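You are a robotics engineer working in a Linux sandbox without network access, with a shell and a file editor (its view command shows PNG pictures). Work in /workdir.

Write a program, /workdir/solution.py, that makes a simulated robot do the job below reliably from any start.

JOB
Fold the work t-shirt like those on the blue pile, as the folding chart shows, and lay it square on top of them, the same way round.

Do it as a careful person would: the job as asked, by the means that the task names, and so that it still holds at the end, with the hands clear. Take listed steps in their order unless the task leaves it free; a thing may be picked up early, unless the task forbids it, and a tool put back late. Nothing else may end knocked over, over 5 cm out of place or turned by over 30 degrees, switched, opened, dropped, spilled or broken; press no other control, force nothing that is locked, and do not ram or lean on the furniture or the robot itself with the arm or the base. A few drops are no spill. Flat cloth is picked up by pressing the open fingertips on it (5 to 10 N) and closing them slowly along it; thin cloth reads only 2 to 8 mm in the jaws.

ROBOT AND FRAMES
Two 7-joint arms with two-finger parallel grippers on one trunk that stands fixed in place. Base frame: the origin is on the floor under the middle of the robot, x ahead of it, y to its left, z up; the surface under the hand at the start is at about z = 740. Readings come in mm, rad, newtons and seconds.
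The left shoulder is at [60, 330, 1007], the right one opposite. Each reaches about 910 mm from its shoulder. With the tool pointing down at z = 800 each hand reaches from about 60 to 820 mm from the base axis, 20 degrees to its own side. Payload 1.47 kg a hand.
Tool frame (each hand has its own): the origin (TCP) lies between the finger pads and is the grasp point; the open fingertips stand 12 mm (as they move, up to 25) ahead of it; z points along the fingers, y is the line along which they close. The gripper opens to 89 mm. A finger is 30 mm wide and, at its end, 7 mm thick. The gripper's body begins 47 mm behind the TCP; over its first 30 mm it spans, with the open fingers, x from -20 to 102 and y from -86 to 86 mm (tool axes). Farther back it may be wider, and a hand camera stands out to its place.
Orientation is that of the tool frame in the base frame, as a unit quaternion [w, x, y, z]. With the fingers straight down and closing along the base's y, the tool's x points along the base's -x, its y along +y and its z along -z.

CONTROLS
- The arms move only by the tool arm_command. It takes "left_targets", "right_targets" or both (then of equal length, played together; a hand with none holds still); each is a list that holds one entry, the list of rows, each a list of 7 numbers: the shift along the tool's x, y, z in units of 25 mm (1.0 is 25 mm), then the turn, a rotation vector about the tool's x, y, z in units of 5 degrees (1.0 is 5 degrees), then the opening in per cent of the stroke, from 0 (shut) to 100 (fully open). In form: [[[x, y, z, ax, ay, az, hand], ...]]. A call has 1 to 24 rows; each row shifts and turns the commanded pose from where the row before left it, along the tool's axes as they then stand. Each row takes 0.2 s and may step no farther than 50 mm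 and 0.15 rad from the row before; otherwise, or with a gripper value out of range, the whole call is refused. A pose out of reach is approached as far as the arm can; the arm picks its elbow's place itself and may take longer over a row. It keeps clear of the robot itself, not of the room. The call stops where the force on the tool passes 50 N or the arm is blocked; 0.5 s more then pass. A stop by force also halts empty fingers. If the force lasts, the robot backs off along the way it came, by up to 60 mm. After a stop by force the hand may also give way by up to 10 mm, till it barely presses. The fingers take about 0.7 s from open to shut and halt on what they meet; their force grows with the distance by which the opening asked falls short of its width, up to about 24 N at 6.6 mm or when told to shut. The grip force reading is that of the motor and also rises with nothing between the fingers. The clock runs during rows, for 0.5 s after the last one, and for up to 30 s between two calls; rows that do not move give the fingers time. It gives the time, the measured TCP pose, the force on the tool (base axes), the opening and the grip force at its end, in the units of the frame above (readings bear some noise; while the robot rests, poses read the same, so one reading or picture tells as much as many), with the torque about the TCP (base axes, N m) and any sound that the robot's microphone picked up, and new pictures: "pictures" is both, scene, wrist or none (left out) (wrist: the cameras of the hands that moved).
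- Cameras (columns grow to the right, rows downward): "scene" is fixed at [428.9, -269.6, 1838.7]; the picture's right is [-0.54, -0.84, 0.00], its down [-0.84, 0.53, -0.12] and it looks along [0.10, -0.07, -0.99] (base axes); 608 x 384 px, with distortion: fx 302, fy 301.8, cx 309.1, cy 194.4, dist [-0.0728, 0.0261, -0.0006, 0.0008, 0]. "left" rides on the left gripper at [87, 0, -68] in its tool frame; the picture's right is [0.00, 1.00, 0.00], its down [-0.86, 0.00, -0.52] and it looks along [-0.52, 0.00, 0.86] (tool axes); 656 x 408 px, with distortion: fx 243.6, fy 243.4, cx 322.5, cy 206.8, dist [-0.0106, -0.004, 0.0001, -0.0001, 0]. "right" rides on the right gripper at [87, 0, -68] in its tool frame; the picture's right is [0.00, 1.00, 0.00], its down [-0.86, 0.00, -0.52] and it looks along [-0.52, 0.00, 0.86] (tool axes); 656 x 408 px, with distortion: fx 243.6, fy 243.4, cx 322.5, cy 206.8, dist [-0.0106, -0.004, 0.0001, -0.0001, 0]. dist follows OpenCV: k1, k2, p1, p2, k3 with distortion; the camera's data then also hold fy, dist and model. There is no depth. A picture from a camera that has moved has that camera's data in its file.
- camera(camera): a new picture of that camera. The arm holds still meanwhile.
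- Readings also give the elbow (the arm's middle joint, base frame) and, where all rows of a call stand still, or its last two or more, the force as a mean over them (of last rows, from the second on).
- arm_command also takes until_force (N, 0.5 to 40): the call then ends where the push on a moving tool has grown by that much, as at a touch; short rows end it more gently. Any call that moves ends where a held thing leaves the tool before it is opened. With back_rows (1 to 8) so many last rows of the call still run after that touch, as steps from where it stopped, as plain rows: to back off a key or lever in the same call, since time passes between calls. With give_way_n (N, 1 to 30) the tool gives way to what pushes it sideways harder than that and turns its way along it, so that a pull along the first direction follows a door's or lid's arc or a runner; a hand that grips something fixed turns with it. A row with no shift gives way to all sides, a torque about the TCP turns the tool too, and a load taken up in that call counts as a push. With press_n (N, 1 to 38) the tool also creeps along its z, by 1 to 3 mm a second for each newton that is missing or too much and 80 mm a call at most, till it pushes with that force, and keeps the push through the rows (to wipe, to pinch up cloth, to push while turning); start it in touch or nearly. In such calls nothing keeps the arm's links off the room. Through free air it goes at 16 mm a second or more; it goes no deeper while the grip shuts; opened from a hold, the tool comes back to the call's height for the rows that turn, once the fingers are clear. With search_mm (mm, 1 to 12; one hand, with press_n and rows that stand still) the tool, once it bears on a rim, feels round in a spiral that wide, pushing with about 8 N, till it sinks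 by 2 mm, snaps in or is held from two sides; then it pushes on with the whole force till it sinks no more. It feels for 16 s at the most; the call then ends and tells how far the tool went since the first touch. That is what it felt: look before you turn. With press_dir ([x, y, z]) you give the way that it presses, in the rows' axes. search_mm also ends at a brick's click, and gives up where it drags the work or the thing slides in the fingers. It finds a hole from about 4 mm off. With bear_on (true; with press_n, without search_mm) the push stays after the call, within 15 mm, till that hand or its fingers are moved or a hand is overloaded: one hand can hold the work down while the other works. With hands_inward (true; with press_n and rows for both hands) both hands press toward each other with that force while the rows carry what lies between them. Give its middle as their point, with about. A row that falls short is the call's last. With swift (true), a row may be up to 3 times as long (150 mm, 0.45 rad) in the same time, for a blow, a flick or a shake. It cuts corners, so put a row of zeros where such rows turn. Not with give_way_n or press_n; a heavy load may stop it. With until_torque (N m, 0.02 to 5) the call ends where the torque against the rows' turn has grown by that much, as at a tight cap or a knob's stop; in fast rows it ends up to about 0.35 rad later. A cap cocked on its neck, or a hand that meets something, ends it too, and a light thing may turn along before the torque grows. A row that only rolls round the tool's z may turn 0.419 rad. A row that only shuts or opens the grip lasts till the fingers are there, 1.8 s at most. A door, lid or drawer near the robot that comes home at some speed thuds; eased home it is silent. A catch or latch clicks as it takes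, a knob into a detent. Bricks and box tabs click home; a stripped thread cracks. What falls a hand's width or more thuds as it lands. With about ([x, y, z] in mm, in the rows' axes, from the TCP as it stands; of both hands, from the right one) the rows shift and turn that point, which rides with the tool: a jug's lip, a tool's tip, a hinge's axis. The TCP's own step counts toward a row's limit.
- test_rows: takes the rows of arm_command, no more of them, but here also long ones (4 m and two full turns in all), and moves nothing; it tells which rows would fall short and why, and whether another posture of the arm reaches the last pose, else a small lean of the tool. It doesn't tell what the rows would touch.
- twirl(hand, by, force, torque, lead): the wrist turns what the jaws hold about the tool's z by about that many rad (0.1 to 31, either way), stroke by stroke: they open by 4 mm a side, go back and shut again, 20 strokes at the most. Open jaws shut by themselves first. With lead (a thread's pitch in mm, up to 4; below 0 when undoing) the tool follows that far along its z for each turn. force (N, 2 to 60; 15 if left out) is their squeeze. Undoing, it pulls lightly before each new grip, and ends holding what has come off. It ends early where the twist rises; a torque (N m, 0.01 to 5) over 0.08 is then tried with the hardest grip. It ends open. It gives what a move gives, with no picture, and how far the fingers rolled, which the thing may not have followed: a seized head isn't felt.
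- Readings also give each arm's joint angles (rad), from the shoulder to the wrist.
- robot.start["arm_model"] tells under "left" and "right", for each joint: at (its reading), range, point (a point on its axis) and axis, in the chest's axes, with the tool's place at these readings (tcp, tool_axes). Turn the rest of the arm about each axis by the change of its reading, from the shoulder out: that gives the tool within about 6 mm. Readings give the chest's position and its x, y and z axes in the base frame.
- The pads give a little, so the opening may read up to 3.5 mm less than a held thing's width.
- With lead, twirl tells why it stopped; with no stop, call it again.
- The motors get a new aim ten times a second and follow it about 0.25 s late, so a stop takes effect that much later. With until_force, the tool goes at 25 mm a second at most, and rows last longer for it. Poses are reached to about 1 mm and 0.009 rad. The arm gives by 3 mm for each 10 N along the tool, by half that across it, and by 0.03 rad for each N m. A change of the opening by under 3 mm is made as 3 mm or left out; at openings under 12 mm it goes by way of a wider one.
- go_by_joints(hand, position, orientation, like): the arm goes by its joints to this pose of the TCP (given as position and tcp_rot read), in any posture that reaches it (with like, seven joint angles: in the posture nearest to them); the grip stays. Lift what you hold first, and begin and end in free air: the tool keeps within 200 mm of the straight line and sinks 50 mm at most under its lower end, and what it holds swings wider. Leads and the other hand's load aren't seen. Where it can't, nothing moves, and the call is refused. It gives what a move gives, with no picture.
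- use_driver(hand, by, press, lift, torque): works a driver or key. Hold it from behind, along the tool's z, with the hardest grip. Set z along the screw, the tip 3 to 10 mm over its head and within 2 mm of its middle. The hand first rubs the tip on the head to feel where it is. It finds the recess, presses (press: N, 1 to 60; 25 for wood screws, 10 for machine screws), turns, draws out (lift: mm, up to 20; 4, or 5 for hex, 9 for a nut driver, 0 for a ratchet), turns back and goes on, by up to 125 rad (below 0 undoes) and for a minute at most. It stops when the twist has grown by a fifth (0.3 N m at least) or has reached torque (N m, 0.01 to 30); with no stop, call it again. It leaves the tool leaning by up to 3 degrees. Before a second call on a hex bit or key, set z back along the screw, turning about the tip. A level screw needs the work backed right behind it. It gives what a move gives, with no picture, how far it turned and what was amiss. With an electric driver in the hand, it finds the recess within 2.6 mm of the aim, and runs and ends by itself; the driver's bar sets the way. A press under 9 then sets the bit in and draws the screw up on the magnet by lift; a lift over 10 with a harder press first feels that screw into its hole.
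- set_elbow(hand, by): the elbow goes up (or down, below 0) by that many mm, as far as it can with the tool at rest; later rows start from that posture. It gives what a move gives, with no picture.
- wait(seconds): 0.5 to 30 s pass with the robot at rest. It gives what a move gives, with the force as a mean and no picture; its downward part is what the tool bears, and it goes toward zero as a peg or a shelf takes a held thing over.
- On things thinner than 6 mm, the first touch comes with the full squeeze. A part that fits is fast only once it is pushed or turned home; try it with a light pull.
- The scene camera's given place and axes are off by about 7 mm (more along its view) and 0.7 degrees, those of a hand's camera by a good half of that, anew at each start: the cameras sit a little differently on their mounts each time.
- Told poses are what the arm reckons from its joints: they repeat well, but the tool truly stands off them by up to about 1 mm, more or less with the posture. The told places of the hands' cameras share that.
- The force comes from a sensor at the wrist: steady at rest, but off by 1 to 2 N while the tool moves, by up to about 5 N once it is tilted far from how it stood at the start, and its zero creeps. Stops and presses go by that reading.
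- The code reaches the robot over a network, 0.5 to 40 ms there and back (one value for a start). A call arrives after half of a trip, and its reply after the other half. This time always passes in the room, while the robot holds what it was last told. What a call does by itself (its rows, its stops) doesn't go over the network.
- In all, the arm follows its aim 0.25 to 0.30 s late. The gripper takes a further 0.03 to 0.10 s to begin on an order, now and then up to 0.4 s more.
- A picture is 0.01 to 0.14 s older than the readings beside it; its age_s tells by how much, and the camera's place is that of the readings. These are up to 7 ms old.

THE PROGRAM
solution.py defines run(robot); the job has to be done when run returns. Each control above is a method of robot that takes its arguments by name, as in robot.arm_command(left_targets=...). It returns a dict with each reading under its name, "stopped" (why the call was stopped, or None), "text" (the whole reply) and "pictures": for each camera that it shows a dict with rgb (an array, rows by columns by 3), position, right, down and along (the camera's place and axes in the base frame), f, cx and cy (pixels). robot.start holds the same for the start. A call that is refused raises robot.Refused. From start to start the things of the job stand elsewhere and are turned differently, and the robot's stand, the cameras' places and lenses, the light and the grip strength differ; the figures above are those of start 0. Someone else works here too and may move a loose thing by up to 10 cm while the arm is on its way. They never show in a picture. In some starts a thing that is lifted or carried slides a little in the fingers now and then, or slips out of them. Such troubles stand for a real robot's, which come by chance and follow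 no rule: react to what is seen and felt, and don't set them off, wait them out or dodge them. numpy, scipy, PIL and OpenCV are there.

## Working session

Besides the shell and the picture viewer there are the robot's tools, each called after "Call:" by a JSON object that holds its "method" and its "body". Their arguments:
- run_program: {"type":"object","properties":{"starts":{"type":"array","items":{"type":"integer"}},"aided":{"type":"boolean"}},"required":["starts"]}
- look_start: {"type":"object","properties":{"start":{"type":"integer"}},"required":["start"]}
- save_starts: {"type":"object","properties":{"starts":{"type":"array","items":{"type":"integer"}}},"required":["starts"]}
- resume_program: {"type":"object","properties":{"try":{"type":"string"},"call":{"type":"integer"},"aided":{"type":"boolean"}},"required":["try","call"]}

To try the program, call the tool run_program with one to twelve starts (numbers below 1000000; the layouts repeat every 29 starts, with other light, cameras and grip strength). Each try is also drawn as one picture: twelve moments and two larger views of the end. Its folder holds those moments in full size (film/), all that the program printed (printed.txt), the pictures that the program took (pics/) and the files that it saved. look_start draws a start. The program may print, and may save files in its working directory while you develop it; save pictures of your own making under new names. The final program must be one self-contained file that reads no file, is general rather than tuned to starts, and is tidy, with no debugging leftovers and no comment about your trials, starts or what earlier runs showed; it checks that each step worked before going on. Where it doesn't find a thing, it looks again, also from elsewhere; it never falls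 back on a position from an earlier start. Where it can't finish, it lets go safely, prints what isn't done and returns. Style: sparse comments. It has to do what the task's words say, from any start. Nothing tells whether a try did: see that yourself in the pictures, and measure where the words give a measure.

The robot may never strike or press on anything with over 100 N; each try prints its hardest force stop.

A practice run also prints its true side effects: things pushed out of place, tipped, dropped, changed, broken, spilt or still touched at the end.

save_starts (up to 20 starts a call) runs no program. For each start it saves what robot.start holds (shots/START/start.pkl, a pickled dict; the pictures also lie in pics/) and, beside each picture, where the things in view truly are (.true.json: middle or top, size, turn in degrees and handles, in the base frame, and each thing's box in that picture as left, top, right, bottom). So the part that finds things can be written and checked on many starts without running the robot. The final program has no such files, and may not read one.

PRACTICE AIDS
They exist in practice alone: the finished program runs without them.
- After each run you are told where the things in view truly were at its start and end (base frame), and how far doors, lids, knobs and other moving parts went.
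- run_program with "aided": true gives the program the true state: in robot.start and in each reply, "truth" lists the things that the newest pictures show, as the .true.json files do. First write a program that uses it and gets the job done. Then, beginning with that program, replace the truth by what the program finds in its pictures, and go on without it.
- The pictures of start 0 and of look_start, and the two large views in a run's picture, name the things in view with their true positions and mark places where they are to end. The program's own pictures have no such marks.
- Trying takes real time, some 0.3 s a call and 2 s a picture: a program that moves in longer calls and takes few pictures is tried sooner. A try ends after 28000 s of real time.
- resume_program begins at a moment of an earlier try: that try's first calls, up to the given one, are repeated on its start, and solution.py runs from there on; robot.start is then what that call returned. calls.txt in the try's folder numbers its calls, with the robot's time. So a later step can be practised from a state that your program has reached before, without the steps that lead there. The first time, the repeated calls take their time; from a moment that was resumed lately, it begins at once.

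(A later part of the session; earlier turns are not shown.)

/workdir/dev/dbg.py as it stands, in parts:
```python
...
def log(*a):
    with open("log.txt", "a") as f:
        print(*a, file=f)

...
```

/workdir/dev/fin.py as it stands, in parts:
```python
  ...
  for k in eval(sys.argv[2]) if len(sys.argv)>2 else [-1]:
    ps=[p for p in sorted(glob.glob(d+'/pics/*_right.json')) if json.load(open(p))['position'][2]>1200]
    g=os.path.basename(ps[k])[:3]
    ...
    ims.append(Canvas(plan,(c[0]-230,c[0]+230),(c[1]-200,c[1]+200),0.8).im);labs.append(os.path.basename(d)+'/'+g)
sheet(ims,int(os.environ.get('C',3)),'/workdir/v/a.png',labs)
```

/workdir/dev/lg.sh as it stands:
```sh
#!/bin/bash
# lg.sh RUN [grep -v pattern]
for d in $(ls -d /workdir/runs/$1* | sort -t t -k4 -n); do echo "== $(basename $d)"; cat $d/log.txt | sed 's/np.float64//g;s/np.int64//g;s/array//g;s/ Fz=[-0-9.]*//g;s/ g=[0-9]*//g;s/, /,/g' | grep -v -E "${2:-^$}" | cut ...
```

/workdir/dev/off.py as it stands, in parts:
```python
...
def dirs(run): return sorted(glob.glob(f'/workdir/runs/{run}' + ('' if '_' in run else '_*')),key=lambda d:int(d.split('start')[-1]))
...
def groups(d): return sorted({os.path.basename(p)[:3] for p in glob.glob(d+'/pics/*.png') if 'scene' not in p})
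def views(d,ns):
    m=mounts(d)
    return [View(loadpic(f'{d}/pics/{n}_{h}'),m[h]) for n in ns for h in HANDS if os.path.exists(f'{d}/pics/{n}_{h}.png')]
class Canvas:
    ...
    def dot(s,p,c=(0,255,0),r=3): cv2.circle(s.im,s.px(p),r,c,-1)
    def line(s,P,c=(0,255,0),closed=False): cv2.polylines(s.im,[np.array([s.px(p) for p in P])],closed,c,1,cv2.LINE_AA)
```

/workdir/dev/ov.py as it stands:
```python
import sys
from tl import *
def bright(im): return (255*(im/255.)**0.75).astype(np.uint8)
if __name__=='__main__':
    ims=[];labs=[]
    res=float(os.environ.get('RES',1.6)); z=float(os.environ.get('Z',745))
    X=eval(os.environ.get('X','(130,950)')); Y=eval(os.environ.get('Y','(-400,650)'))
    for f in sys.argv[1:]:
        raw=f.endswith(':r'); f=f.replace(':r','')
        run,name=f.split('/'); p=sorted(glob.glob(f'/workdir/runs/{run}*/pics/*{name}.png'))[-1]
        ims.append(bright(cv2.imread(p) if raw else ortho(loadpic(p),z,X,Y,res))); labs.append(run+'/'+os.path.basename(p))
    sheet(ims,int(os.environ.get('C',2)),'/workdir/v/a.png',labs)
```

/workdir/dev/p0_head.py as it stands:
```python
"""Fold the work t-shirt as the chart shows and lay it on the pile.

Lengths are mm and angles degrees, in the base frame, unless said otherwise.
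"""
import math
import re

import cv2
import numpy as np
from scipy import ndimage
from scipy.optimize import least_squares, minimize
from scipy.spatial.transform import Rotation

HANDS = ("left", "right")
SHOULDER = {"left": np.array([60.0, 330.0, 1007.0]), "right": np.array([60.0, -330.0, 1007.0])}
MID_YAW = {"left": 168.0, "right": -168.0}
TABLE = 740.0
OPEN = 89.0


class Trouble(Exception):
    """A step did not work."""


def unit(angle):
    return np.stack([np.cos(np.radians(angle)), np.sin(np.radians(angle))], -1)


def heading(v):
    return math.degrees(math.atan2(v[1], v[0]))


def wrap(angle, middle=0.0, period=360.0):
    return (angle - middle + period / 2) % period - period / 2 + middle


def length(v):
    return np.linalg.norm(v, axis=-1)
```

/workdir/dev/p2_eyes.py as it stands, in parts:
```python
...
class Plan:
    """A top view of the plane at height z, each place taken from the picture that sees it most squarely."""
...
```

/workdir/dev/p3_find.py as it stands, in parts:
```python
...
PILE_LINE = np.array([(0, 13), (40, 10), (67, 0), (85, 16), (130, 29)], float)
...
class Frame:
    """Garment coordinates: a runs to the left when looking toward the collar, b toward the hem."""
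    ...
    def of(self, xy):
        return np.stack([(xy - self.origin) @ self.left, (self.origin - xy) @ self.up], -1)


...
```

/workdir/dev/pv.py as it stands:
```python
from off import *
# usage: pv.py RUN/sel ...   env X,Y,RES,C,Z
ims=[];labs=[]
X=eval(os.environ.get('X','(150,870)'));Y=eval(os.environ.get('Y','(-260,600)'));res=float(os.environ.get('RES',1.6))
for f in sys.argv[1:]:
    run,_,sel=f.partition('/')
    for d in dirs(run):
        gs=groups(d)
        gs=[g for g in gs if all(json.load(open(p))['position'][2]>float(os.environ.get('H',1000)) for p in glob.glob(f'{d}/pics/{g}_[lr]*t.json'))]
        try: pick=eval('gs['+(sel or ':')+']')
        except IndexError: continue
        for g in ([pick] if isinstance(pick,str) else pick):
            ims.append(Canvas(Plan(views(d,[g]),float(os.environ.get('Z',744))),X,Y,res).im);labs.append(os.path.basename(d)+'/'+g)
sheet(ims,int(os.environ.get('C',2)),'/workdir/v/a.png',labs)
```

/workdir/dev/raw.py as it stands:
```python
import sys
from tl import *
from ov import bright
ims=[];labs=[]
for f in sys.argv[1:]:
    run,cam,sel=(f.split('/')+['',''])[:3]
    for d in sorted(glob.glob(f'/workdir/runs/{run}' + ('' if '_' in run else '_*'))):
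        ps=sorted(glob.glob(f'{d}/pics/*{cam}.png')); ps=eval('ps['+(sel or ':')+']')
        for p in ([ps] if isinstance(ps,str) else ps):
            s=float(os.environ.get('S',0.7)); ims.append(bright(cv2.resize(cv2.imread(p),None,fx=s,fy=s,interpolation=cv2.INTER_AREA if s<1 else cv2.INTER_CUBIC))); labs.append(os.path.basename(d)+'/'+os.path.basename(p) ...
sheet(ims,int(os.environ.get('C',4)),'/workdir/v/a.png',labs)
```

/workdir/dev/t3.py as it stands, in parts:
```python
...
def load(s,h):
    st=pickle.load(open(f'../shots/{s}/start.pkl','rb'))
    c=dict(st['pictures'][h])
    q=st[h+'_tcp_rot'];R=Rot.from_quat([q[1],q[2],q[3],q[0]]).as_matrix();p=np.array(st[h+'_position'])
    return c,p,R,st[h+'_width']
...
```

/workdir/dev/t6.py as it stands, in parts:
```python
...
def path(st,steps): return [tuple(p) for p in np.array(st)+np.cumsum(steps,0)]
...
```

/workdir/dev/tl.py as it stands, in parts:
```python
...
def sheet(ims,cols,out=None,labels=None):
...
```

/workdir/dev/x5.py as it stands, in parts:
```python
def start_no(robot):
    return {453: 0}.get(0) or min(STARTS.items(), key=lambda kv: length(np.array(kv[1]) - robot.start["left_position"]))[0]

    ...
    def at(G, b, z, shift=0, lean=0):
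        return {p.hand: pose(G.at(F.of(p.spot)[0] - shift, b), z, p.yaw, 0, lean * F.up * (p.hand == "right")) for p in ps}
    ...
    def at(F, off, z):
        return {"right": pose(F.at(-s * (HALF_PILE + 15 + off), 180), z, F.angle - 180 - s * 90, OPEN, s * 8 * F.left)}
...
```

```bash
cd /workdir/dev; W=220 ./lg.sh 033_start1016 "push "; W=190 ./lg.sh 033 "push |hang|laid|look|shut|drag|   T |^pile|^lay|^grips|^side|^sleeve|^half|^flat|^hem|^collar|pushed|lifted|^up" | sed -n '/1017/,$p' | cut -c1-175
```

```text
== 033_start1016
layout 21 (100,80,70,12)
grips [585.  97.] 26 0.73 [(([354.,236.]),310,(0)),(([ 554.,-170.]),-78,(0))]
shut     t=22 real=48 l w=4.4 miss=5.0 | r w=3.2 miss=6.1 [[555,18,766],[297,84,790],[559,-286,744],[252,273,742]] [562,88,744] 796.0 0.44
lay 490 -169.66480434637992 414.0851956536201 1358.75 226.47550091187247
hang     t=30 real=135 l w=4.0 miss=0.9 | r w=2.8 miss=1.0 [[719,-130,764],[263,-149,771],[227,-114,1279],[744,-108,1283]] [491,-207,1262] 1372.0 0.14
laid     t=36 real=183 l w=4.0 miss=1.8 | r w=2.8 miss=0.9 [[718,-138,741],[258,-137,753],[213,355,741],[793,356,741]] [489,315,746] 780.0 0.81
look     t=43 real=209 l w=88.8 miss=1.0 | r w=88.8 miss=1.5 [[718,-138,741],[258,-137,753],[213,355,741],[793,356,741]] [488,316,746] 779.0 0.82
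laid [495. 512.] 90.0 0.94
lack {-128: 82,128: 86}
look     t=60 real=281 l w=88.8 miss=2.0 | r w=88.8 miss=0.2 [[601,-91,748],[338,-20,756],[218,360,753],[793,352,741]] [488,450,758] 775.0 0.68
lack {-128: 22,128: -20}
look     t=70 real=305 l w=88.8 miss=0.9 | r w=88.8 miss=0.3 [[601,-91,748],[338,-20,756],[218,360,753],[793,352,741]] [488,450,759] 775.0 0.69
lack {-128: 12,128: -20}
flat [477. 501.] 82.5 0.55
n.py",line 885,in run
    main(robot)
    ~~~~^^^^^^^
  File "solution.py",line 844,in main
    F = fold_side(W,F,depth,-1,(FOLD + 5,FOLD + 2),[565 - F.at(0,125)[0],max(515,W.near + 265) - F.at(0,610)[0]])
  File "solution.py",line 696,in fold_side
    log("side",F.of(edge).round(),np.round(lines),by and np.round(by))
                ~~~~^^^^^^
  File "solution.py",line 358,in of
    return np.stack([(xy - self.origin) @ self.left,(self.origin - xy) @ self.up],-1)
                      ~~~^~~~~~~~~~~~~
TypeError: unsupported operand type(s) for -: 'NoneType' and 'float'

== 033_start1017
lack {-128: 86,128: 78}
lack {-128: 28,128: 10}
lack {-128: 12,128: 10}
centred [560. 513.] 86.2
edges [[146,-142],[144,-145],[150,-150],[152,-150],[139,-145]]
down     t=157 real=777 l w=6.5 miss=1.0 | r w=5.2 miss=0.9 [[620,182,802],[479,197,797],[581,154,753],[503,126,758]] [545,265,742] 802.0 0.29
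packet   t=192 real=827 l w=88.7 miss=0.6 | r w=86.8 miss=0.8 [[619,240,747],[482,239,746],[581,152,754],[503,125,759]] [545,265,742] 788.0 0.29
centred [552. 286.] 83.6
edges [[146,-147],[141,-144],[147,-152]]
length [(354.0),(363.0),(356.0)]
corner [-109.   24.]
    0 [ 0. -0.]
corner [110.  21.]
    5 [ 2. -0.]
carried  t=215 real=1054 l w=10.1 miss=1.6 | r w=9.2 miss=1.5 [[202,-245,1151],[230,-377,1139],[221,-260,1044],[233,-338,1017]] [203,-320,1134] 1171.0 0.06
placed   t=222 real=1185 l w=10.8 miss=3.2 | r w=9.5 miss=0.8 [[506,-174,840],[535,-294,839],[450,-214,804],[440,-293,808]] [513,-249,842] 862.0 0.24
pulled   t=223 real=1213 l w=39.6 miss=0.6 | r w=39.6 miss=1.0 [[575,-164,808],[579,-282,818],[450,-214,804],[441,-293,809]] [544,-237,840] 853.0 0.27
on pile  t=231 real=1241 l w=88.7 miss=1.0 | r w=88.7 miss=1.3 [[575,-164,807],[581,-277,809],[449,-214,804],[442,-293,809]] [581,-245,814] 840.0 0.28
   stop right [313.1,-385.6,833.1] [-0.7,0.0,3.9] [-0.04,-0.07,0.01] [0.11,-0.55,-0.39,2.94,-0.29,0.74,-0.24] [-48.0,-362.0,1282.0] [[ 312. -385.  825.]]
pat 10   t=247 real=1282 l w=88.7 miss=0.7 | r w=40.0 miss=0.0 [[575,-164,807],[581,-277,808],[449,-214,804],[442,-293,809]] [581,-245,813] 837.0 0.28
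pat 2    t=252 real=1307 l w=88.7 miss=0.7 | r w=40.0 miss=3.9 [[575,-164,807],[581,-277,808],[449,-214,804],[441,-293,809]] [581,-245,813] 837.0 0.28
   stop right [271.1,-199.3,831.4] [0.2,-0.6,4.0] [-0.05,-0.07,0.0] [0.44,-0.58,0.14,2.99,0.12,0.73,0.24] [-50.2,-373.2,1280.0] [[ 269. -200.  825.]]
pat 8    t=257 real=1342 l w=88.7 miss=0.7 | r w=40.0 miss=0.0 [[574,-164,807],[581,-277,808],[449,-214,804],[441,-293,809]] [581,-245,813] 837.0 0.28
patted   t=262 real=1358 l w=88.7 miss=0.7 | r w=88.4 miss=0.7 [[574,-164,807],[581,-277,808],[449,-214,804],[441,-293,809]] [581,-245,813] 837.0 0.28
== 033_start1020
lack {-128: 73,128: 79}
lack {-128: 32,128: 6}
lack {-128: 4,128: 5}
centred [559. 531.] 91.3
edges [[142,-145],[142,-140],[146,-146],[145,-146],[142,-137]]
down     t=157 real=790 l w=4.9 miss=0.4 | r w=5.9 miss=0.9 [[651,204,795],[519,175,784],[607,129,749],[515,157,749]] [547,273,742] 804.0 0.28
packet   t=193 real=845 l w=88.7 miss=0.3 | r w=86.8 miss=0.5 [[629,258,750],[516,247,748],[607,128,749],[515,157,749]] [547,273,742] 793.0 0.28
centred [555. 293.] 89.3
edges [[141,-143],[142,-138],[144,-148]]
length [(354.0),(364.0),(354.0)]
corner [-109.   23.]
    0 [ 0. -0.]
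corner [108.  17.]
    5 [4. 0.]
carried  t=215 real=1063 l w=10.4 miss=1.1 | r w=8.5 miss=1.8 [[287,-192,1158],[298,-306,1149],[308,-212,1040],[312,-304,1045]] [285,-278,1132] 1170.0 0.06
placed   t=221 real=1183 l w=10.8 miss=2.7 | r w=8.8 miss=3.1 [[601,-160,844],[643,-269,838],[527,-197,812],[541,-279,814]] [603,-249,830] 856.0 0.25
pulled   t=223 real=1212 l w=40.0 miss=0.5 | r w=40.0 miss=1.2 [[678,-164,814],[661,-258,816],[527,-197,812],[542,-279,813]] [666,-252,816] 846.0 0.27
on pile  t=231 real=1244 l w=88.4 miss=1.7 | r w=88.7 miss=0.4 [[679,-165,808],[664,-257,809],[528,-196,811],[543,-279,814]] [670,-251,806] 858.0 0.27
   stop right [382.5,-362.4,833.6] [-0.1,-0.2,3.8] [0.07,0.04,-0.02] [0.04,-0.26,-0.15,2.74,-0.06,0.65,-0.15] [35.2,-338.9,1304.0] [[ 381. -362.  825.]]
pat 11   t=246 real=1288 l w=88.4 miss=0.3 | r w=40.0 miss=0.0 [[679,-165,808],[664,-257,809],[528,-196,811],[543,-278,814]] [670,-251,807] 858.0 0.27
pat 2    t=251 real=1315 l w=88.4 miss=0.4 | r w=40.0 miss=2.8 [[679,-165,808],[664,-257,809],[528,-196,811],[543,-278,814]] [670,-251,806] 858.0 0.27
   stop right [363.1,-172.2,832.5] [0.3,0.7,4.2] [0.02,0.07,-0.02] [0.24,-0.2,0.25,2.68,0.08,0.65,0.32] [49.9,-318.9,1304.1] [[ 362. -173.  825.]]
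pat 10   t=257 real=1346 l w=88.4 miss=0.3 | r w=40.0 miss=0.0 [[679,-165,808],[664,-257,809],[528,-196,812],[543,-278,814]] [670,-251,806] 858.0 0.27
patted   t=262 real=1362 l w=88.4 miss=0.3 | r w=88.7 miss=2.0 [[679,-165,808],[664,-257,809],[528,-196,812],[543,-278,814]] [670,-251,806] 858.0 0.27
== 033_start1021
lack {-128: 70,128: 66}
lack {-128: 26,128: 10}
lack {-128: 2,128: 8}
centred [572. 517.] 85.7
edges [[142,-146],[144,-142],[147,-146],[144,-141],[136,-152]]
down     t=153 real=762 l w=4.8 miss=1.2 | r w=5.3 miss=1.5 [[649,193,775],[496,213,788],[597,155,749],[514,132,759]] [558,272,742] 794.0 0.29
packet   t=189 real=817 l w=88.8 miss=0.5 | r w=88.8 miss=0.5 [[649,239,764],[498,239,752],[597,154,749],[515,132,759]] [558,272,742] 789.0 0.29
centred [552. 293.] 85.6
edges [[142,-144],[144,-140],[146,-144]]
length [(361.0),(368.0),(359.0)]
corner [-110.   22.]
    0 [ 0. -0.]
corner [110.  16.]
    10 [4. 0.]
carried  t=211 real=984 l w=7.6 miss=1.3 | r w=7.6 miss=2.2 [[251,-132,1174],[226,-280,1148],[244,-181,1044],[234,-265,1029]] [217,-221,1153] 1184.0 0.07
placed   t=217 real=1111 l w=8.1 miss=2.9 | r w=8.4 miss=1.8 [[569,-158,852],[553,-309,830],[470,-209,811],[450,-288,811]] [540,-252,845] 863.0 0.23
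pulled   t=218 real=1138 l w=39.5 miss=0.6 | r w=39.5 miss=1.2 [[618,-173,812],[571,-309,809],[469,-209,811],[450,-288,811]] [598,-258,800] 838.0 0.26
on pile  t=226 real=1167 l w=88.8 miss=1.5 | r w=88.8 miss=0.9 [[618,-174,810],[571,-308,809],[469,-209,811],[450,-288,811]] [598,-258,800] 837.0 0.27
   stop right [297.7,-335.2,832.1] [-0.9,-0.6,4.3] [-0.07,-0.05,-0.01] [0.05,-0.63,-0.09,3.02,-0.08,0.75,0.12] [-70.8,-341.2,1274.1] [[ 296. -335.  825.]]
pat 9    t=242 real=1216 l w=88.8 miss=1.0 | r w=39.5 miss=0.0 [[618,-174,810],[571,-308,809],[469,-209,811],[450,-288,811]] [598,-258,801] 837.0 0.27
   stop right [305.1,-240.3,829.1] [0.8,0.4,2.6] [0.03,0.02,0.01] [0.21,-0.5,0.16,2.94,0.13,0.7,0.34] [-35.0,-341.9,1289.1] [[ 304. -241.  825.]]
pat 6    t=247 real=1253 l w=88.8 miss=0.9 | r w=39.5 miss=0.0 [[618,-173,810],[571,-308,809],[469,-209,811],[450,-288,811]] [598,-258,800] 837.0 0.27
   stop right [313.2,-144.6,832.4] [-0.5,0.5,3.9] [-0.01,0.0,-0.01] [0.28,-0.31,0.38,2.78,0.18,0.66,0.58] [11.9,-324.2,1301.0] [[ 312. -146.  825.]]
pat 9    t=252 real=1284 l w=88.8 miss=1.1 | r w=39.5 miss=0.0 [[618,-173,810],[571,-308,809],[469,-209,811],[450,-288,811]] [598,-258,800] 837.0 0.27
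patted   t=257 real=1298 l w=88.8 miss=1.1 | r w=88.5 miss=2.7 [[618,-173,810],[571,-308,809],[469,-209,811],[450,-288,811]] [598,-258,800] 837.0 0.27
== 033_start1023
lack {-128: 84,128: 83}
lack {-128: 62,128: 11}
lack {-128: 14,128: 13}
centred [564. 535.] 87.1
edges [[147,-141],[145,-147],[151,-152],[148,-144],[140,-142]]
down     t=146 real=748 l w=6.4 miss=1.0 | r w=6.4 miss=0.9 [[614,181,794],[477,196,797],[597,165,753],[653,152,748]] [544,286,742] 803.0 0.28
packet   t=185 real=808 l w=89.0 miss=0.4 | r w=89.0 miss=0.5 [[612,247,746],[481,257,749],[596,164,754],[652,148,752]] [544,286,742] 790.0 0.28
centred [545. 301.] 87.8
edges [[144,-140],[140,-143],[134,-148]]
length [(354.0),(358.0),(348.0)]
corner [-110.   22.]
    0 [ 0. -0.]
corner [110.  20.]
    5 [2. 0.]
carried  t=207 real=973 l w=8.3 miss=1.3 | r w=9.6 miss=0.9 [[303,-149,1151],[298,-275,1154],[308,-173,1032],[323,-113,1058]] [283,-222,1141] 1165.0 0.06
placed   t=212 real=1096 l w=9.0 miss=2.3 | r w=9.9 miss=1.8 [[611,-170,851],[609,-296,850],[544,-186,809],[575,-130,813]] [595,-243,845] 863.0 0.24
pulled   t=214 real=1130 l w=40.0 miss=2.7 | r w=40.0 miss=1.0 [[673,-185,825],[652,-298,826],[544,-186,808],[576,-131,815]] [631,-246,837] 853.0 0.26
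on pile  t=222 real=1175 l w=89.0 miss=2.2 | r w=89.0 miss=0.5 [[681,-191,807],[661,-296,821],[548,-186,808],[581,-132,815]] [668,-261,819] 858.0 0.27
   stop right [369.8,-323.4,832.3] [0.9,-0.3,3.5] [-0.05,0.01,-0.01] [0.08,-0.31,-0.07,2.79,-0.04,0.65,0.12] [21.0,-336.9,1302.0] [[ 367. -323.  825.]]
pat 9    t=238 real=1230 l w=89.0 miss=1.0 | r w=40.3 miss=0.0 [[681,-191,807],[660,-296,821],[548,-186,808],[581,-132,815]] [668,-261,819] 858.0 0.27
   stop right [374.5,-228.2,828.6] [0.4,0.3,2.8] [-0.02,0.02,-0.01] [0.19,-0.22,0.13,2.72,0.05,0.64,0.35] [47.2,-324.9,1303.9] [[ 374. -228.  825.]]
pat 6    t=244 real=1270 l w=89.0 miss=1.0 | r w=40.3 miss=0.0 [[681,-191,807],[660,-296,821],[548,-186,808],[581,-132,815]] [668,-261,819] 858.0 0.27
   stop right [382.0,-132.1,833.2] [-0.1,1.0,3.5] [0.02,0.03,0.0] [0.26,-0.08,0.3,2.56,0.04,0.65,0.59] [82.0,-308.0,1302.8] [[ 381. -134.  825.]]
pat 10   t=249 real=1305 l w=89.0 miss=0.9 | r w=40.3 miss=0.0 [[681,-191,807],[660,-296,821],[548,-186,808],[581,-132,815]] [668,-261,819] 858.0 0.27
patted   t=254 real=1321 l w=89.0 miss=1.0 | r w=89.0 miss=2.1 [[681,-191,807],[660,-296,821],[548,-186,808],[581,-132,815]] [668,-261,819] 858.0 0.27
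== 033_start1042
lack {-128: 73,128: 69}
lack {-128: 31,128: 7}
lack {-128: 3,128: 7}
centred [568. 525.] 85.1
edges [[142,-138],[139,-142],[146,-145],[149,-146],[136,-153]]
down     t=150 real=750 l w=5.2 miss=1.0 | r w=4.4 miss=1.6 [[627,189,780],[452,235,781],[592,159,749],[486,166,745]] [551,278,742] 799.0 0.27
packet   t=189 real=809 l w=88.4 miss=0.6 | r w=86.8 miss=1.0 [[633,253,774],[470,266,748],[592,159,749],[486,166,745]] [551,278,742] 787.0 0.27
centred [550. 298.] 82.5
edges [[145,-149],[145,-142],[143,-149]]
length [(345.0),(352.0),(343.0)]
corner [-108.   16.]
    0 [ 0. -0.]
corner [110.  22.]
    15 [6. 1.]
carried  t=210 real=962 l w=11.2 miss=0.7 | r w=8.4 miss=0.7 [[276,-141,1175],[233,-303,1133],[274,-171,1056],[261,-276,1043]] [227,-218,1133] 1175.0 0.07
placed   t=215 real=1081 l w=11.6 miss=3.7 | r w=8.8 miss=2.9 [[592,-157,871],[566,-322,840],[518,-189,806],[507,-294,813]] [553,-243,839] 871.0 0.23
pulled   t=217 real=1127 l w=40.0 miss=1.8 | r w=39.6 miss=1.2 [[652,-172,828],[617,-314,827],[522,-188,806],[510,-295,812]] [599,-251,844] 856.0 0.26
on pile  t=225 real=1178 l w=88.8 miss=1.0 | r w=88.8 miss=0.8 [[666,-178,796],[628,-310,816],[525,-187,807],[526,-290,814]] [651,-264,802] 866.0 0.25
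pat 2    t=241 real=1203 l w=88.8 miss=0.7 | r w=40.0 miss=0.8 [[666,-178,796],[628,-310,816],[525,-187,807],[526,-290,814]] [651,-264,802] 866.0 0.25
pat 2    t=246 real=1210 l w=88.8 miss=0.7 | r w=40.0 miss=0.6 [[666,-178,796],[628,-310,816],[525,-187,807],[526,-290,814]] [651,-264,802] 866.0 0.25
pat 2    t=251 real=1216 l w=88.8 miss=0.5 | r w=40.0 miss=0.5 [[666,-178,796],[628,-310,816],[525,-187,807],[526,-290,814]] [651,-264,802] 866.0 0.25
patted   t=256 real=1223 l w=88.8 miss=0.5 | r w=88.8 miss=0.7 [[666,-178,796],[628,-310,816],[525,-187,807],[526,-290,814]] [651,-264,802] 866.0 0.25
```

```bash
cd /workdir/dev; cat > fin2.py <<'E'
from off import *
# fin2.py RUN [k]: packet on the pile with the true outline of the pile's top shirt and the true corners
ims=[];labs=[]
for d in dirs(sys.argv[1]):
    ps=[p for p in sorted(glob.glob(d+'/pics/*_right.json')) if json.load(open(p))['position'][2]>1200 and not os.path.exists(p.replace('right','left'))]
    gs=[os.path.basename(p)[:3] for p in ps]
    if len(gs)<4: continue
    T=[json.loads(l[5:]) for l in open(d+'/log.txt') if l.startswith('   T')]
    tag=os.environ.get('T','on pile')
    t=next(x for x in T if x['tag']==tag)
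    top=max([p for x in T for p in x['pile']] if not t['pile'] else t['pile'],key=lambda p:p['centre'][2])
    ang=top['yaw']+90; c=np.array(top['centre'][:2])
    P=Frame(c+178*unit(ang),ang)
    g=gs[int(sys.argv[2]) if len(sys.argv)>2 else 3]
    plan=Plan(views(d,[g]),float(os.environ.get('Z',812)))
    C=Canvas(plan,(c[0]-230,c[0]+230),(c[1]-200,c[1]+200),0.8)
    C.line([P.at(a,b) for a,b in [(140,30),(140,362),(-140,362),(-140,30)]+[(-a,b) for a,b in PILE_LINE[::-1]]+list(PILE_LINE)],closed=True)
    for p in t['shirt']['corners']: C.dot(p,(0,0,255))
    C.dot(t['shirt']['neck'],(255,255,255))
    print(os.path.basename(d),'corners',[P.of(np.array(p[:2])).round().astype(int).tolist()+[int(p[2]-799)] for p in t['shirt']['corners']],'neck',P.of(np.array(t['shirt']['neck'][:2])).round(),'mid',P.of(np.array(t['shirt']['centre'][:2])).round(),'top',t['shirt']['top_z']-799)
    ims.append(C.im);labs.append(os.path.basename(d)+'/'+g)
sheet(ims,int(os.environ.get('C',3)),'/workdir/v/a.png',labs)
E
python3 fin2.py 033
```

```text
033_start1017 corners [[-146, 327, 18], [-126, 19, 16], [130, 5, 2], [151, 331, 23]] neck [-19.  29.] mid [  1. 184.] top 41.0
033_start1020 corners [[-149, 329, 31], [-124, 26, 8], [137, 17, 12], [144, 322, 5]] neck [-14.  27.] mid [ -1. 180.] top 59.0
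033_start1021 corners [[-125, 18, 12], [134, 29, 5], [131, 325, 16], [-163, 326, 12]] neck [ 8. 30.] mid [-10. 185.] top 38.0
033_start1023 corners [[-129, 20, 13], [125, 2, 3], [147, 320, 17], [-154, 314, 19]] neck [-9. 29.] mid [  5. 171.] top 59.0
033_start1042 corners [[-131, 16, 7], [122, -18, -10], [141, 281, 19], [-142, 276, 34]] neck [-11.   0.] mid [  5. 150.] top 67.0
```

View /workdir/v/a.png

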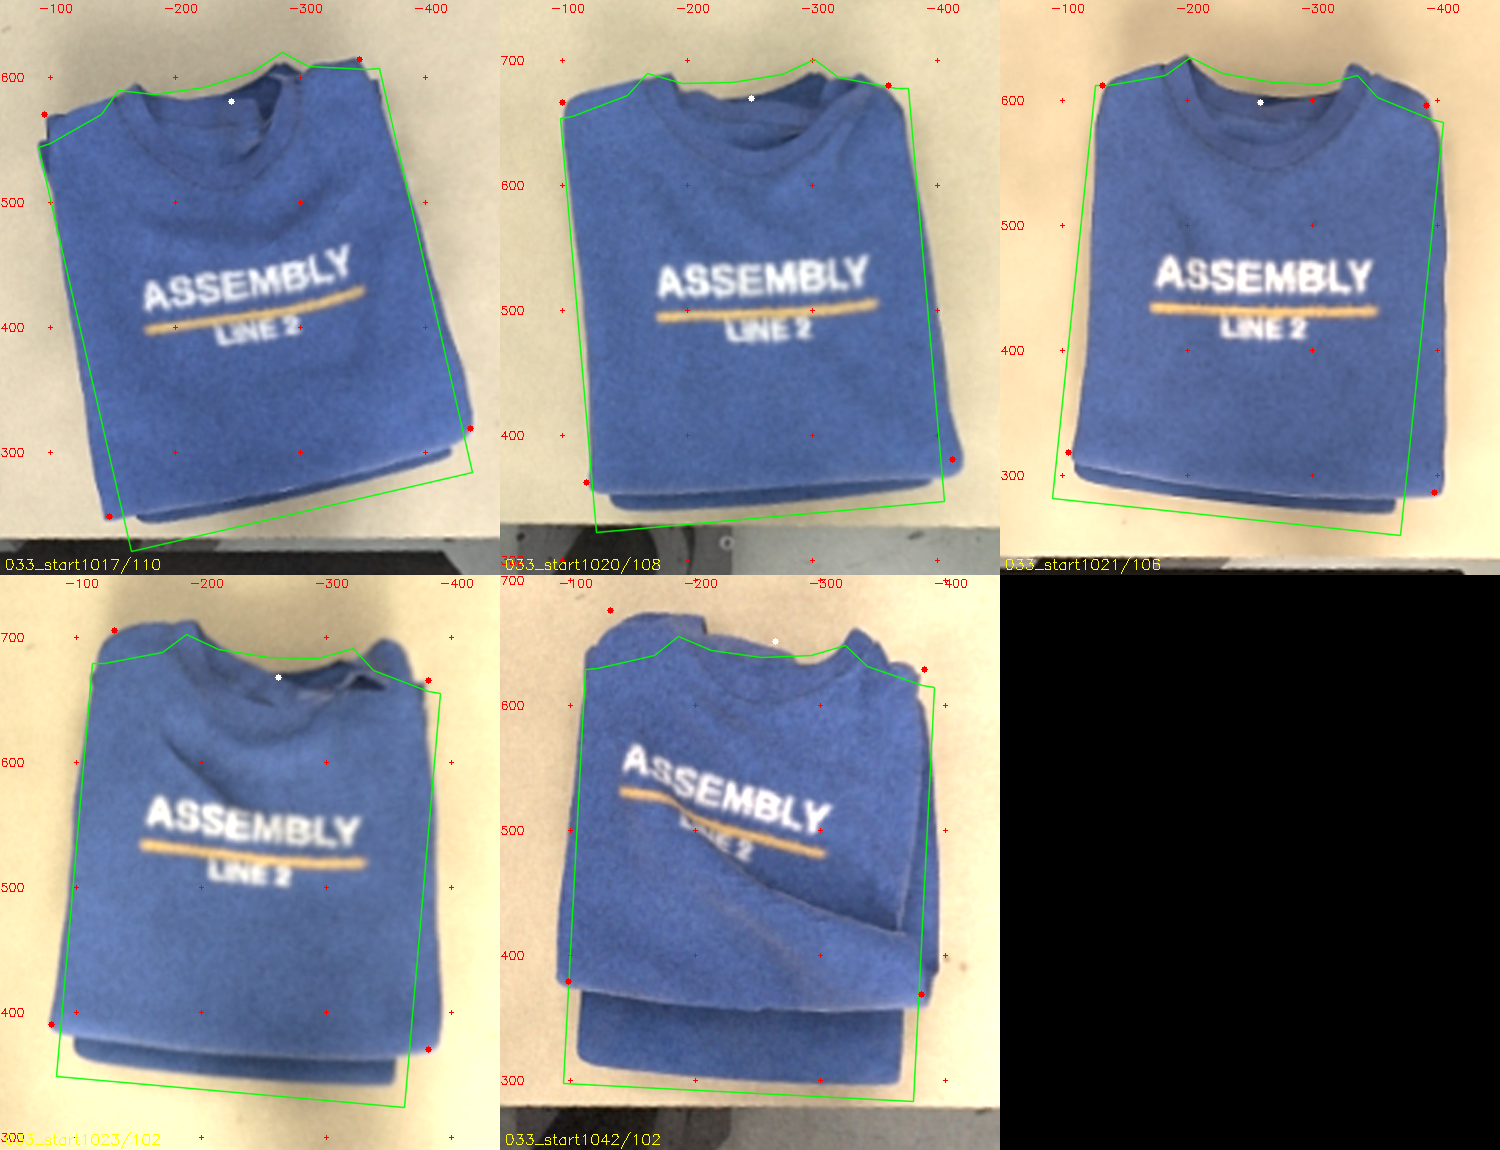

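```bash
cd /workdir/dev; python3 - <<'E'
from off import *
for d in dirs('033'):
    T=[json.loads(l[5:]) for l in open(d+'/log.txt') if l.startswith('   T')]
    print(os.path.basename(d), open(d+'/log.txt').readline().strip())
    for t in T[:4]: print('  ',t['tag'],np.array(t['shirt']['corners'],int).tolist(),t['shirt']['centre'])
E
C=3 RES=1.0 X="(350,780)" Y="(-130,370)" python3 pv.py 033_start1017/-1 033_start1020/-1  033_start1021/-1 033_start1023/-1 033_start1042/-1; ls ../runs/033_start1020/pics | grep png | tail -24 | tr '\n' ' '
```

```text
033_start1016 layout 21 (100, 80, 70, 12)
033_start1017 layout 8 (100, 86, 78, 15)
   packet [[659, -76, 746], [684, 239, 751], [407, 268, 756], [376, -44, 755]] [531.0, 88.0, 751.0]
   carried [[254, -443, 961], [281, -442, 861], [231, -160, 882], [193, -165, 911]] [232.0, -306.0, 1003.0]
   placed [[320, -437, 816], [570, -372, 834], [513, -102, 829], [248, -148, 822]] [421.0, -261.0, 813.0]
   on pile [[320, -436, 817], [615, -347, 815], [571, -95, 801], [249, -147, 822]] [426.0, -260.0, 811.0]
033_start1020 layout 5 (100, 80, 70, 20)
   packet [[415, -53, 751], [698, -49, 758], [692, 261, 748], [426, 263, 760]] [556.0, 97.0, 752.0]
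   carried [[314, -416, 869], [352, -400, 919], [319, -124, 871], [287, -136, 921]] [312.0, -269.0, 1007.0]
   placed [[378, -414, 821], [645, -374, 810], [611, -96, 821], [358, -121, 812]] [511.0, -252.0, 812.0]
   on pile [[381, -412, 830], [680, -360, 807], [666, -100, 811], [362, -119, 804]] [516.0, -251.0, 811.0]
033_start1021 layout 5 (100, 80, 70, 20)
   packet [[670, -65, 757], [688, 247, 753], [425, 277, 743], [382, -43, 757]] [537.0, 91.0, 752.0]
   carried [[259, -385, 903], [283, -104, 874], [243, -97, 1093], [214, -382, 893]] [244.0, -238.0, 1008.0]
   placed [[556, -398, 815], [575, -117, 821], [319, -104, 815], [286, -397, 811]] [439.0, -259.0, 814.0]
   on pile [[596, -391, 811], [612, -132, 804], [318, -104, 815], [286, -397, 811]] [442.0, -259.0, 812.0]
033_start1023 layout 14 (115, 86, 78, 12)
   packet [[679, -53, 759], [672, 270, 751], [411, 277, 748], [389, -18, 749]] [546.0, 106.0, 752.0]
   carried [[323, -363, 967], [347, -83, 857], [311, -85, 1082], [284, -379, 894]] [313.0, -219.0, 1006.0]
   placed [[619, -383, 811], [640, -111, 808], [379, -82, 806], [367, -388, 814]] [513.0, -234.0, 813.0]
   on pile [[666, -381, 812], [706, -130, 802], [391, -80, 816], [371, -381, 818]] [527.0, -235.0, 811.0]
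033_start1042 layout 0 (100, 80, 70, 12)
   packet [[648, -58, 752], [678, 253, 754], [412, 280, 752], [369, -16, 752]] [530.0, 109.0, 752.0]
   carried [[277, -375, 1076], [309, -100, 890], [265, -88, 1128], [240, -370, 878]] [267.0, -228.0, 1008.0]
   placed [[585, -389, 810], [613, -113, 842], [338, -97, 811], [326, -385, 818]] [475.0, -243.0, 813.0]
   on pile [[629, -383, 806], [676, -132, 789], [379, -98, 818], [369, -381, 833]] [502.0, -240.0, 812.0]
067_right.png 076_left.png 076_right.png 076_scene.png 082_right.png 083_right.png 091_right.png 092_left.png 092_right.png 102_left.png 102_right.png 103_left.png 103_right.png 104_left.png 104_right.png 104_scene.png 108_right.png 111_left.png 112_left.png 113_left.png 125_right.png 128_left.png 129_left.png 130_left.png 
```

```bash
cd /workdir/dev; cp ../v/a.png ../v/b.png; C=3 S=0.8 python3 raw.py 033_start1017/left/-6:-3 033_start1020/left/-6:-3 033_start1021/left/-6:-3 033_start1023/left/-6:-3 033_start1042/left/-6:-3
```

```text
(no output)
```

View /workdir/v/a.png

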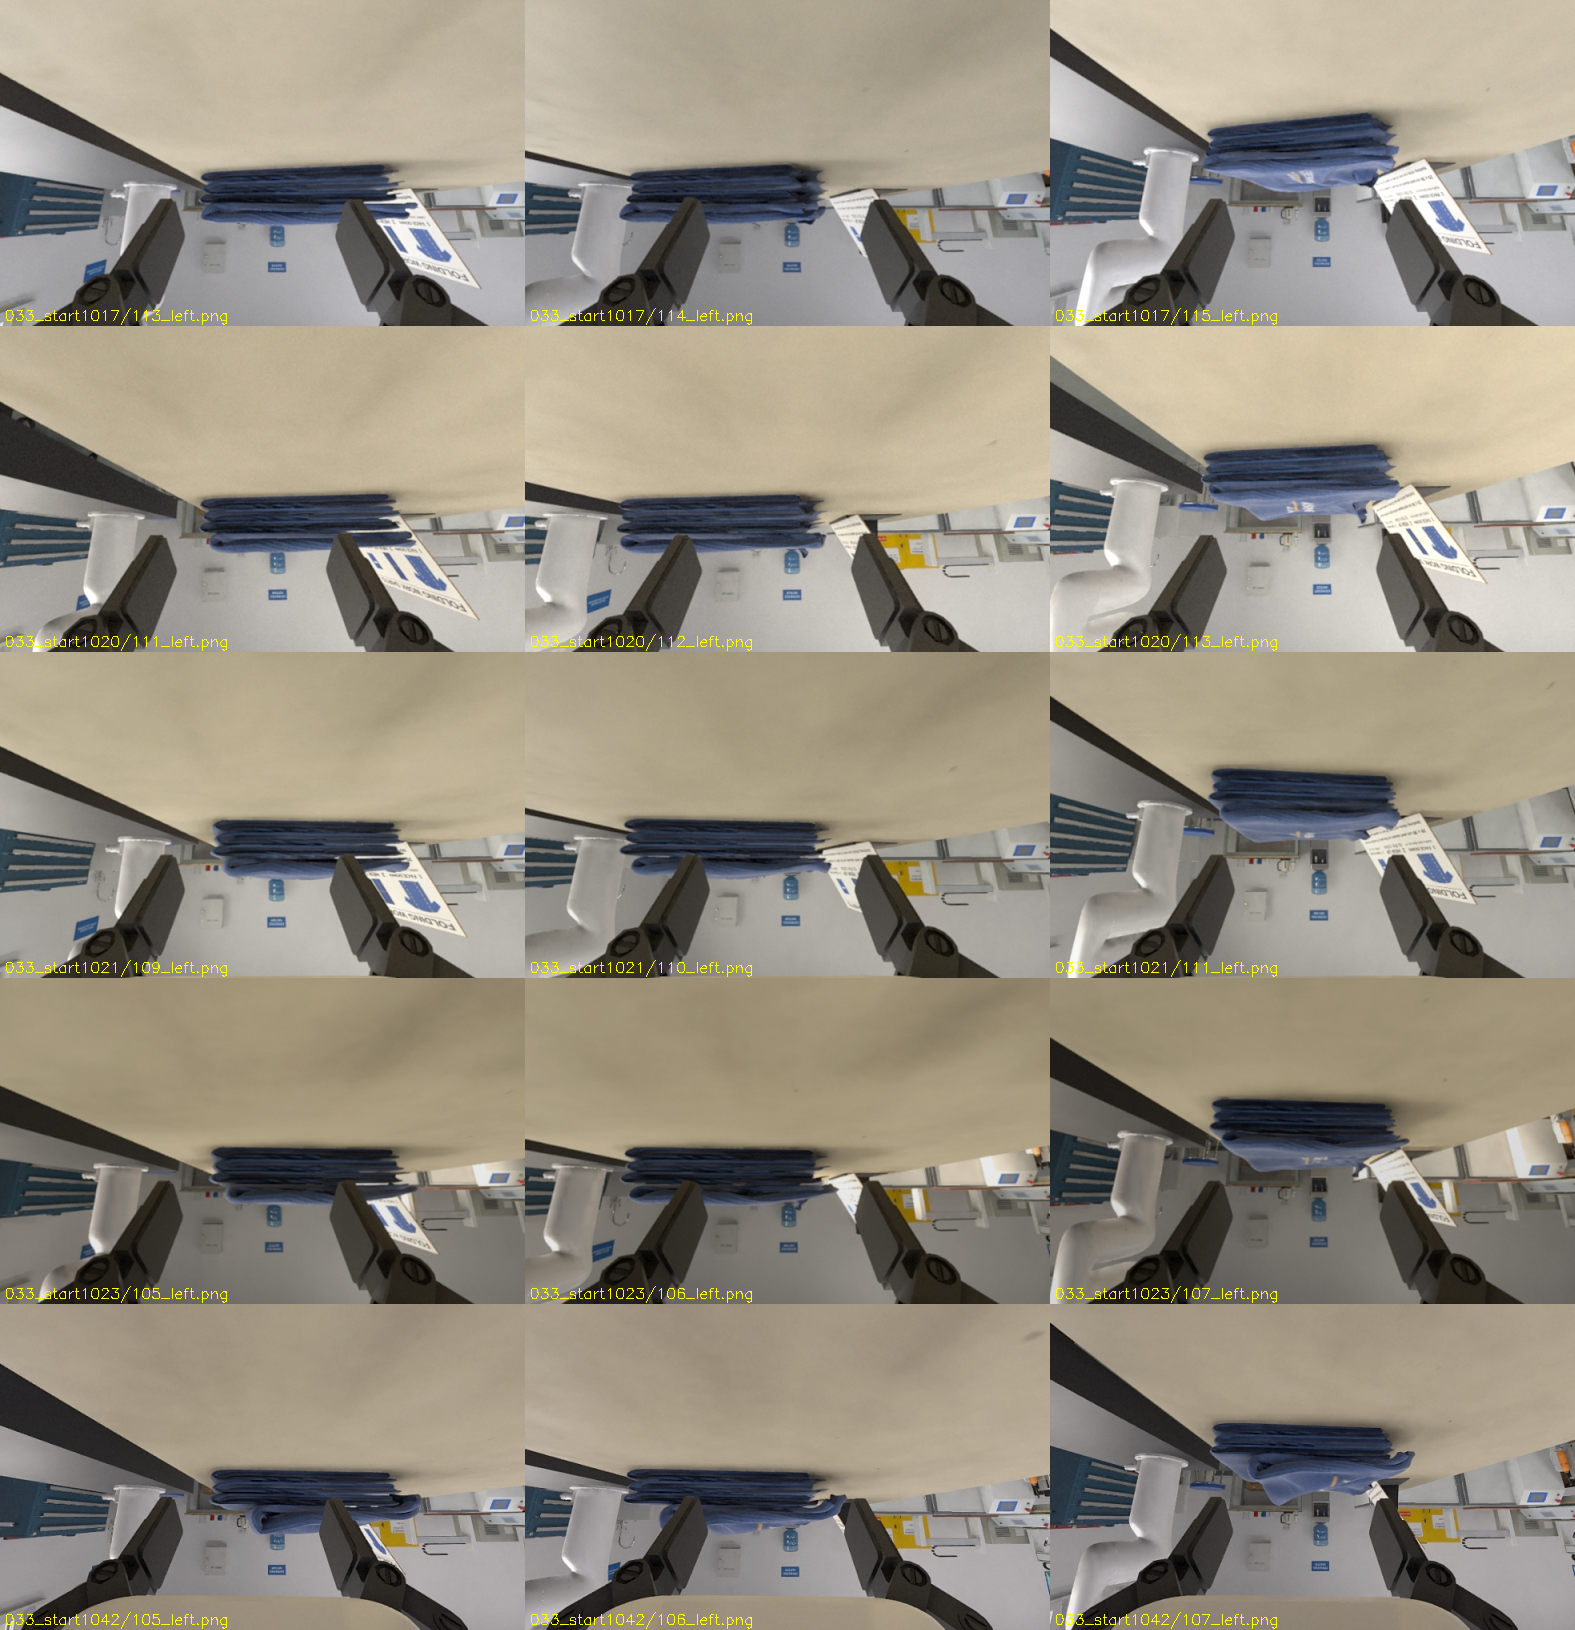

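```bash
cd /workdir/dev; cat > pk.py <<'E'
from off import *
# pk.py RUN idx...: top views from two-handed looks, by index among them
ims=[];labs=[]
X=eval(os.environ.get('X','(350,780)'));Y=eval(os.environ.get('Y','(-130,370)'));res=float(os.environ.get('RES',1.0))
for d in dirs(sys.argv[1]):
    gs=[g for g in groups(d) if len(glob.glob(f'{d}/pics/{g}_[lr]*t.json'))==2 and all(1230<json.load(open(p))['position'][2] and json.load(open(p))['along'][2]<-0.93 for p in glob.glob(f'{d}/pics/{g}_[lr]*t.json'))]
    for k in sys.argv[2:]:
        try: g=gs[int(k)]
        except IndexError: continue
        ims.append(Canvas(Plan(views(d,[g]),float(os.environ.get('Z',750))),X,Y,res).im);labs.append(os.path.basename(d)+'/'+g)
sheet(ims,int(os.environ.get('C',3)),'/workdir/v/a.png',labs)
E
RES=1.6 X="(350,780)" Y="(-200,580)" C=3 python3 pk.py 033 -2 -1; cp ../v/a.png ../v/b.png;  C=3 S=0.8 python3 raw.py 033_start1042/left/-9:-6 033_start1042/right/-5:-2 033_start1021/left/-9:-6 033_start1021/right/-5:-2
```

```text
(no output)
```

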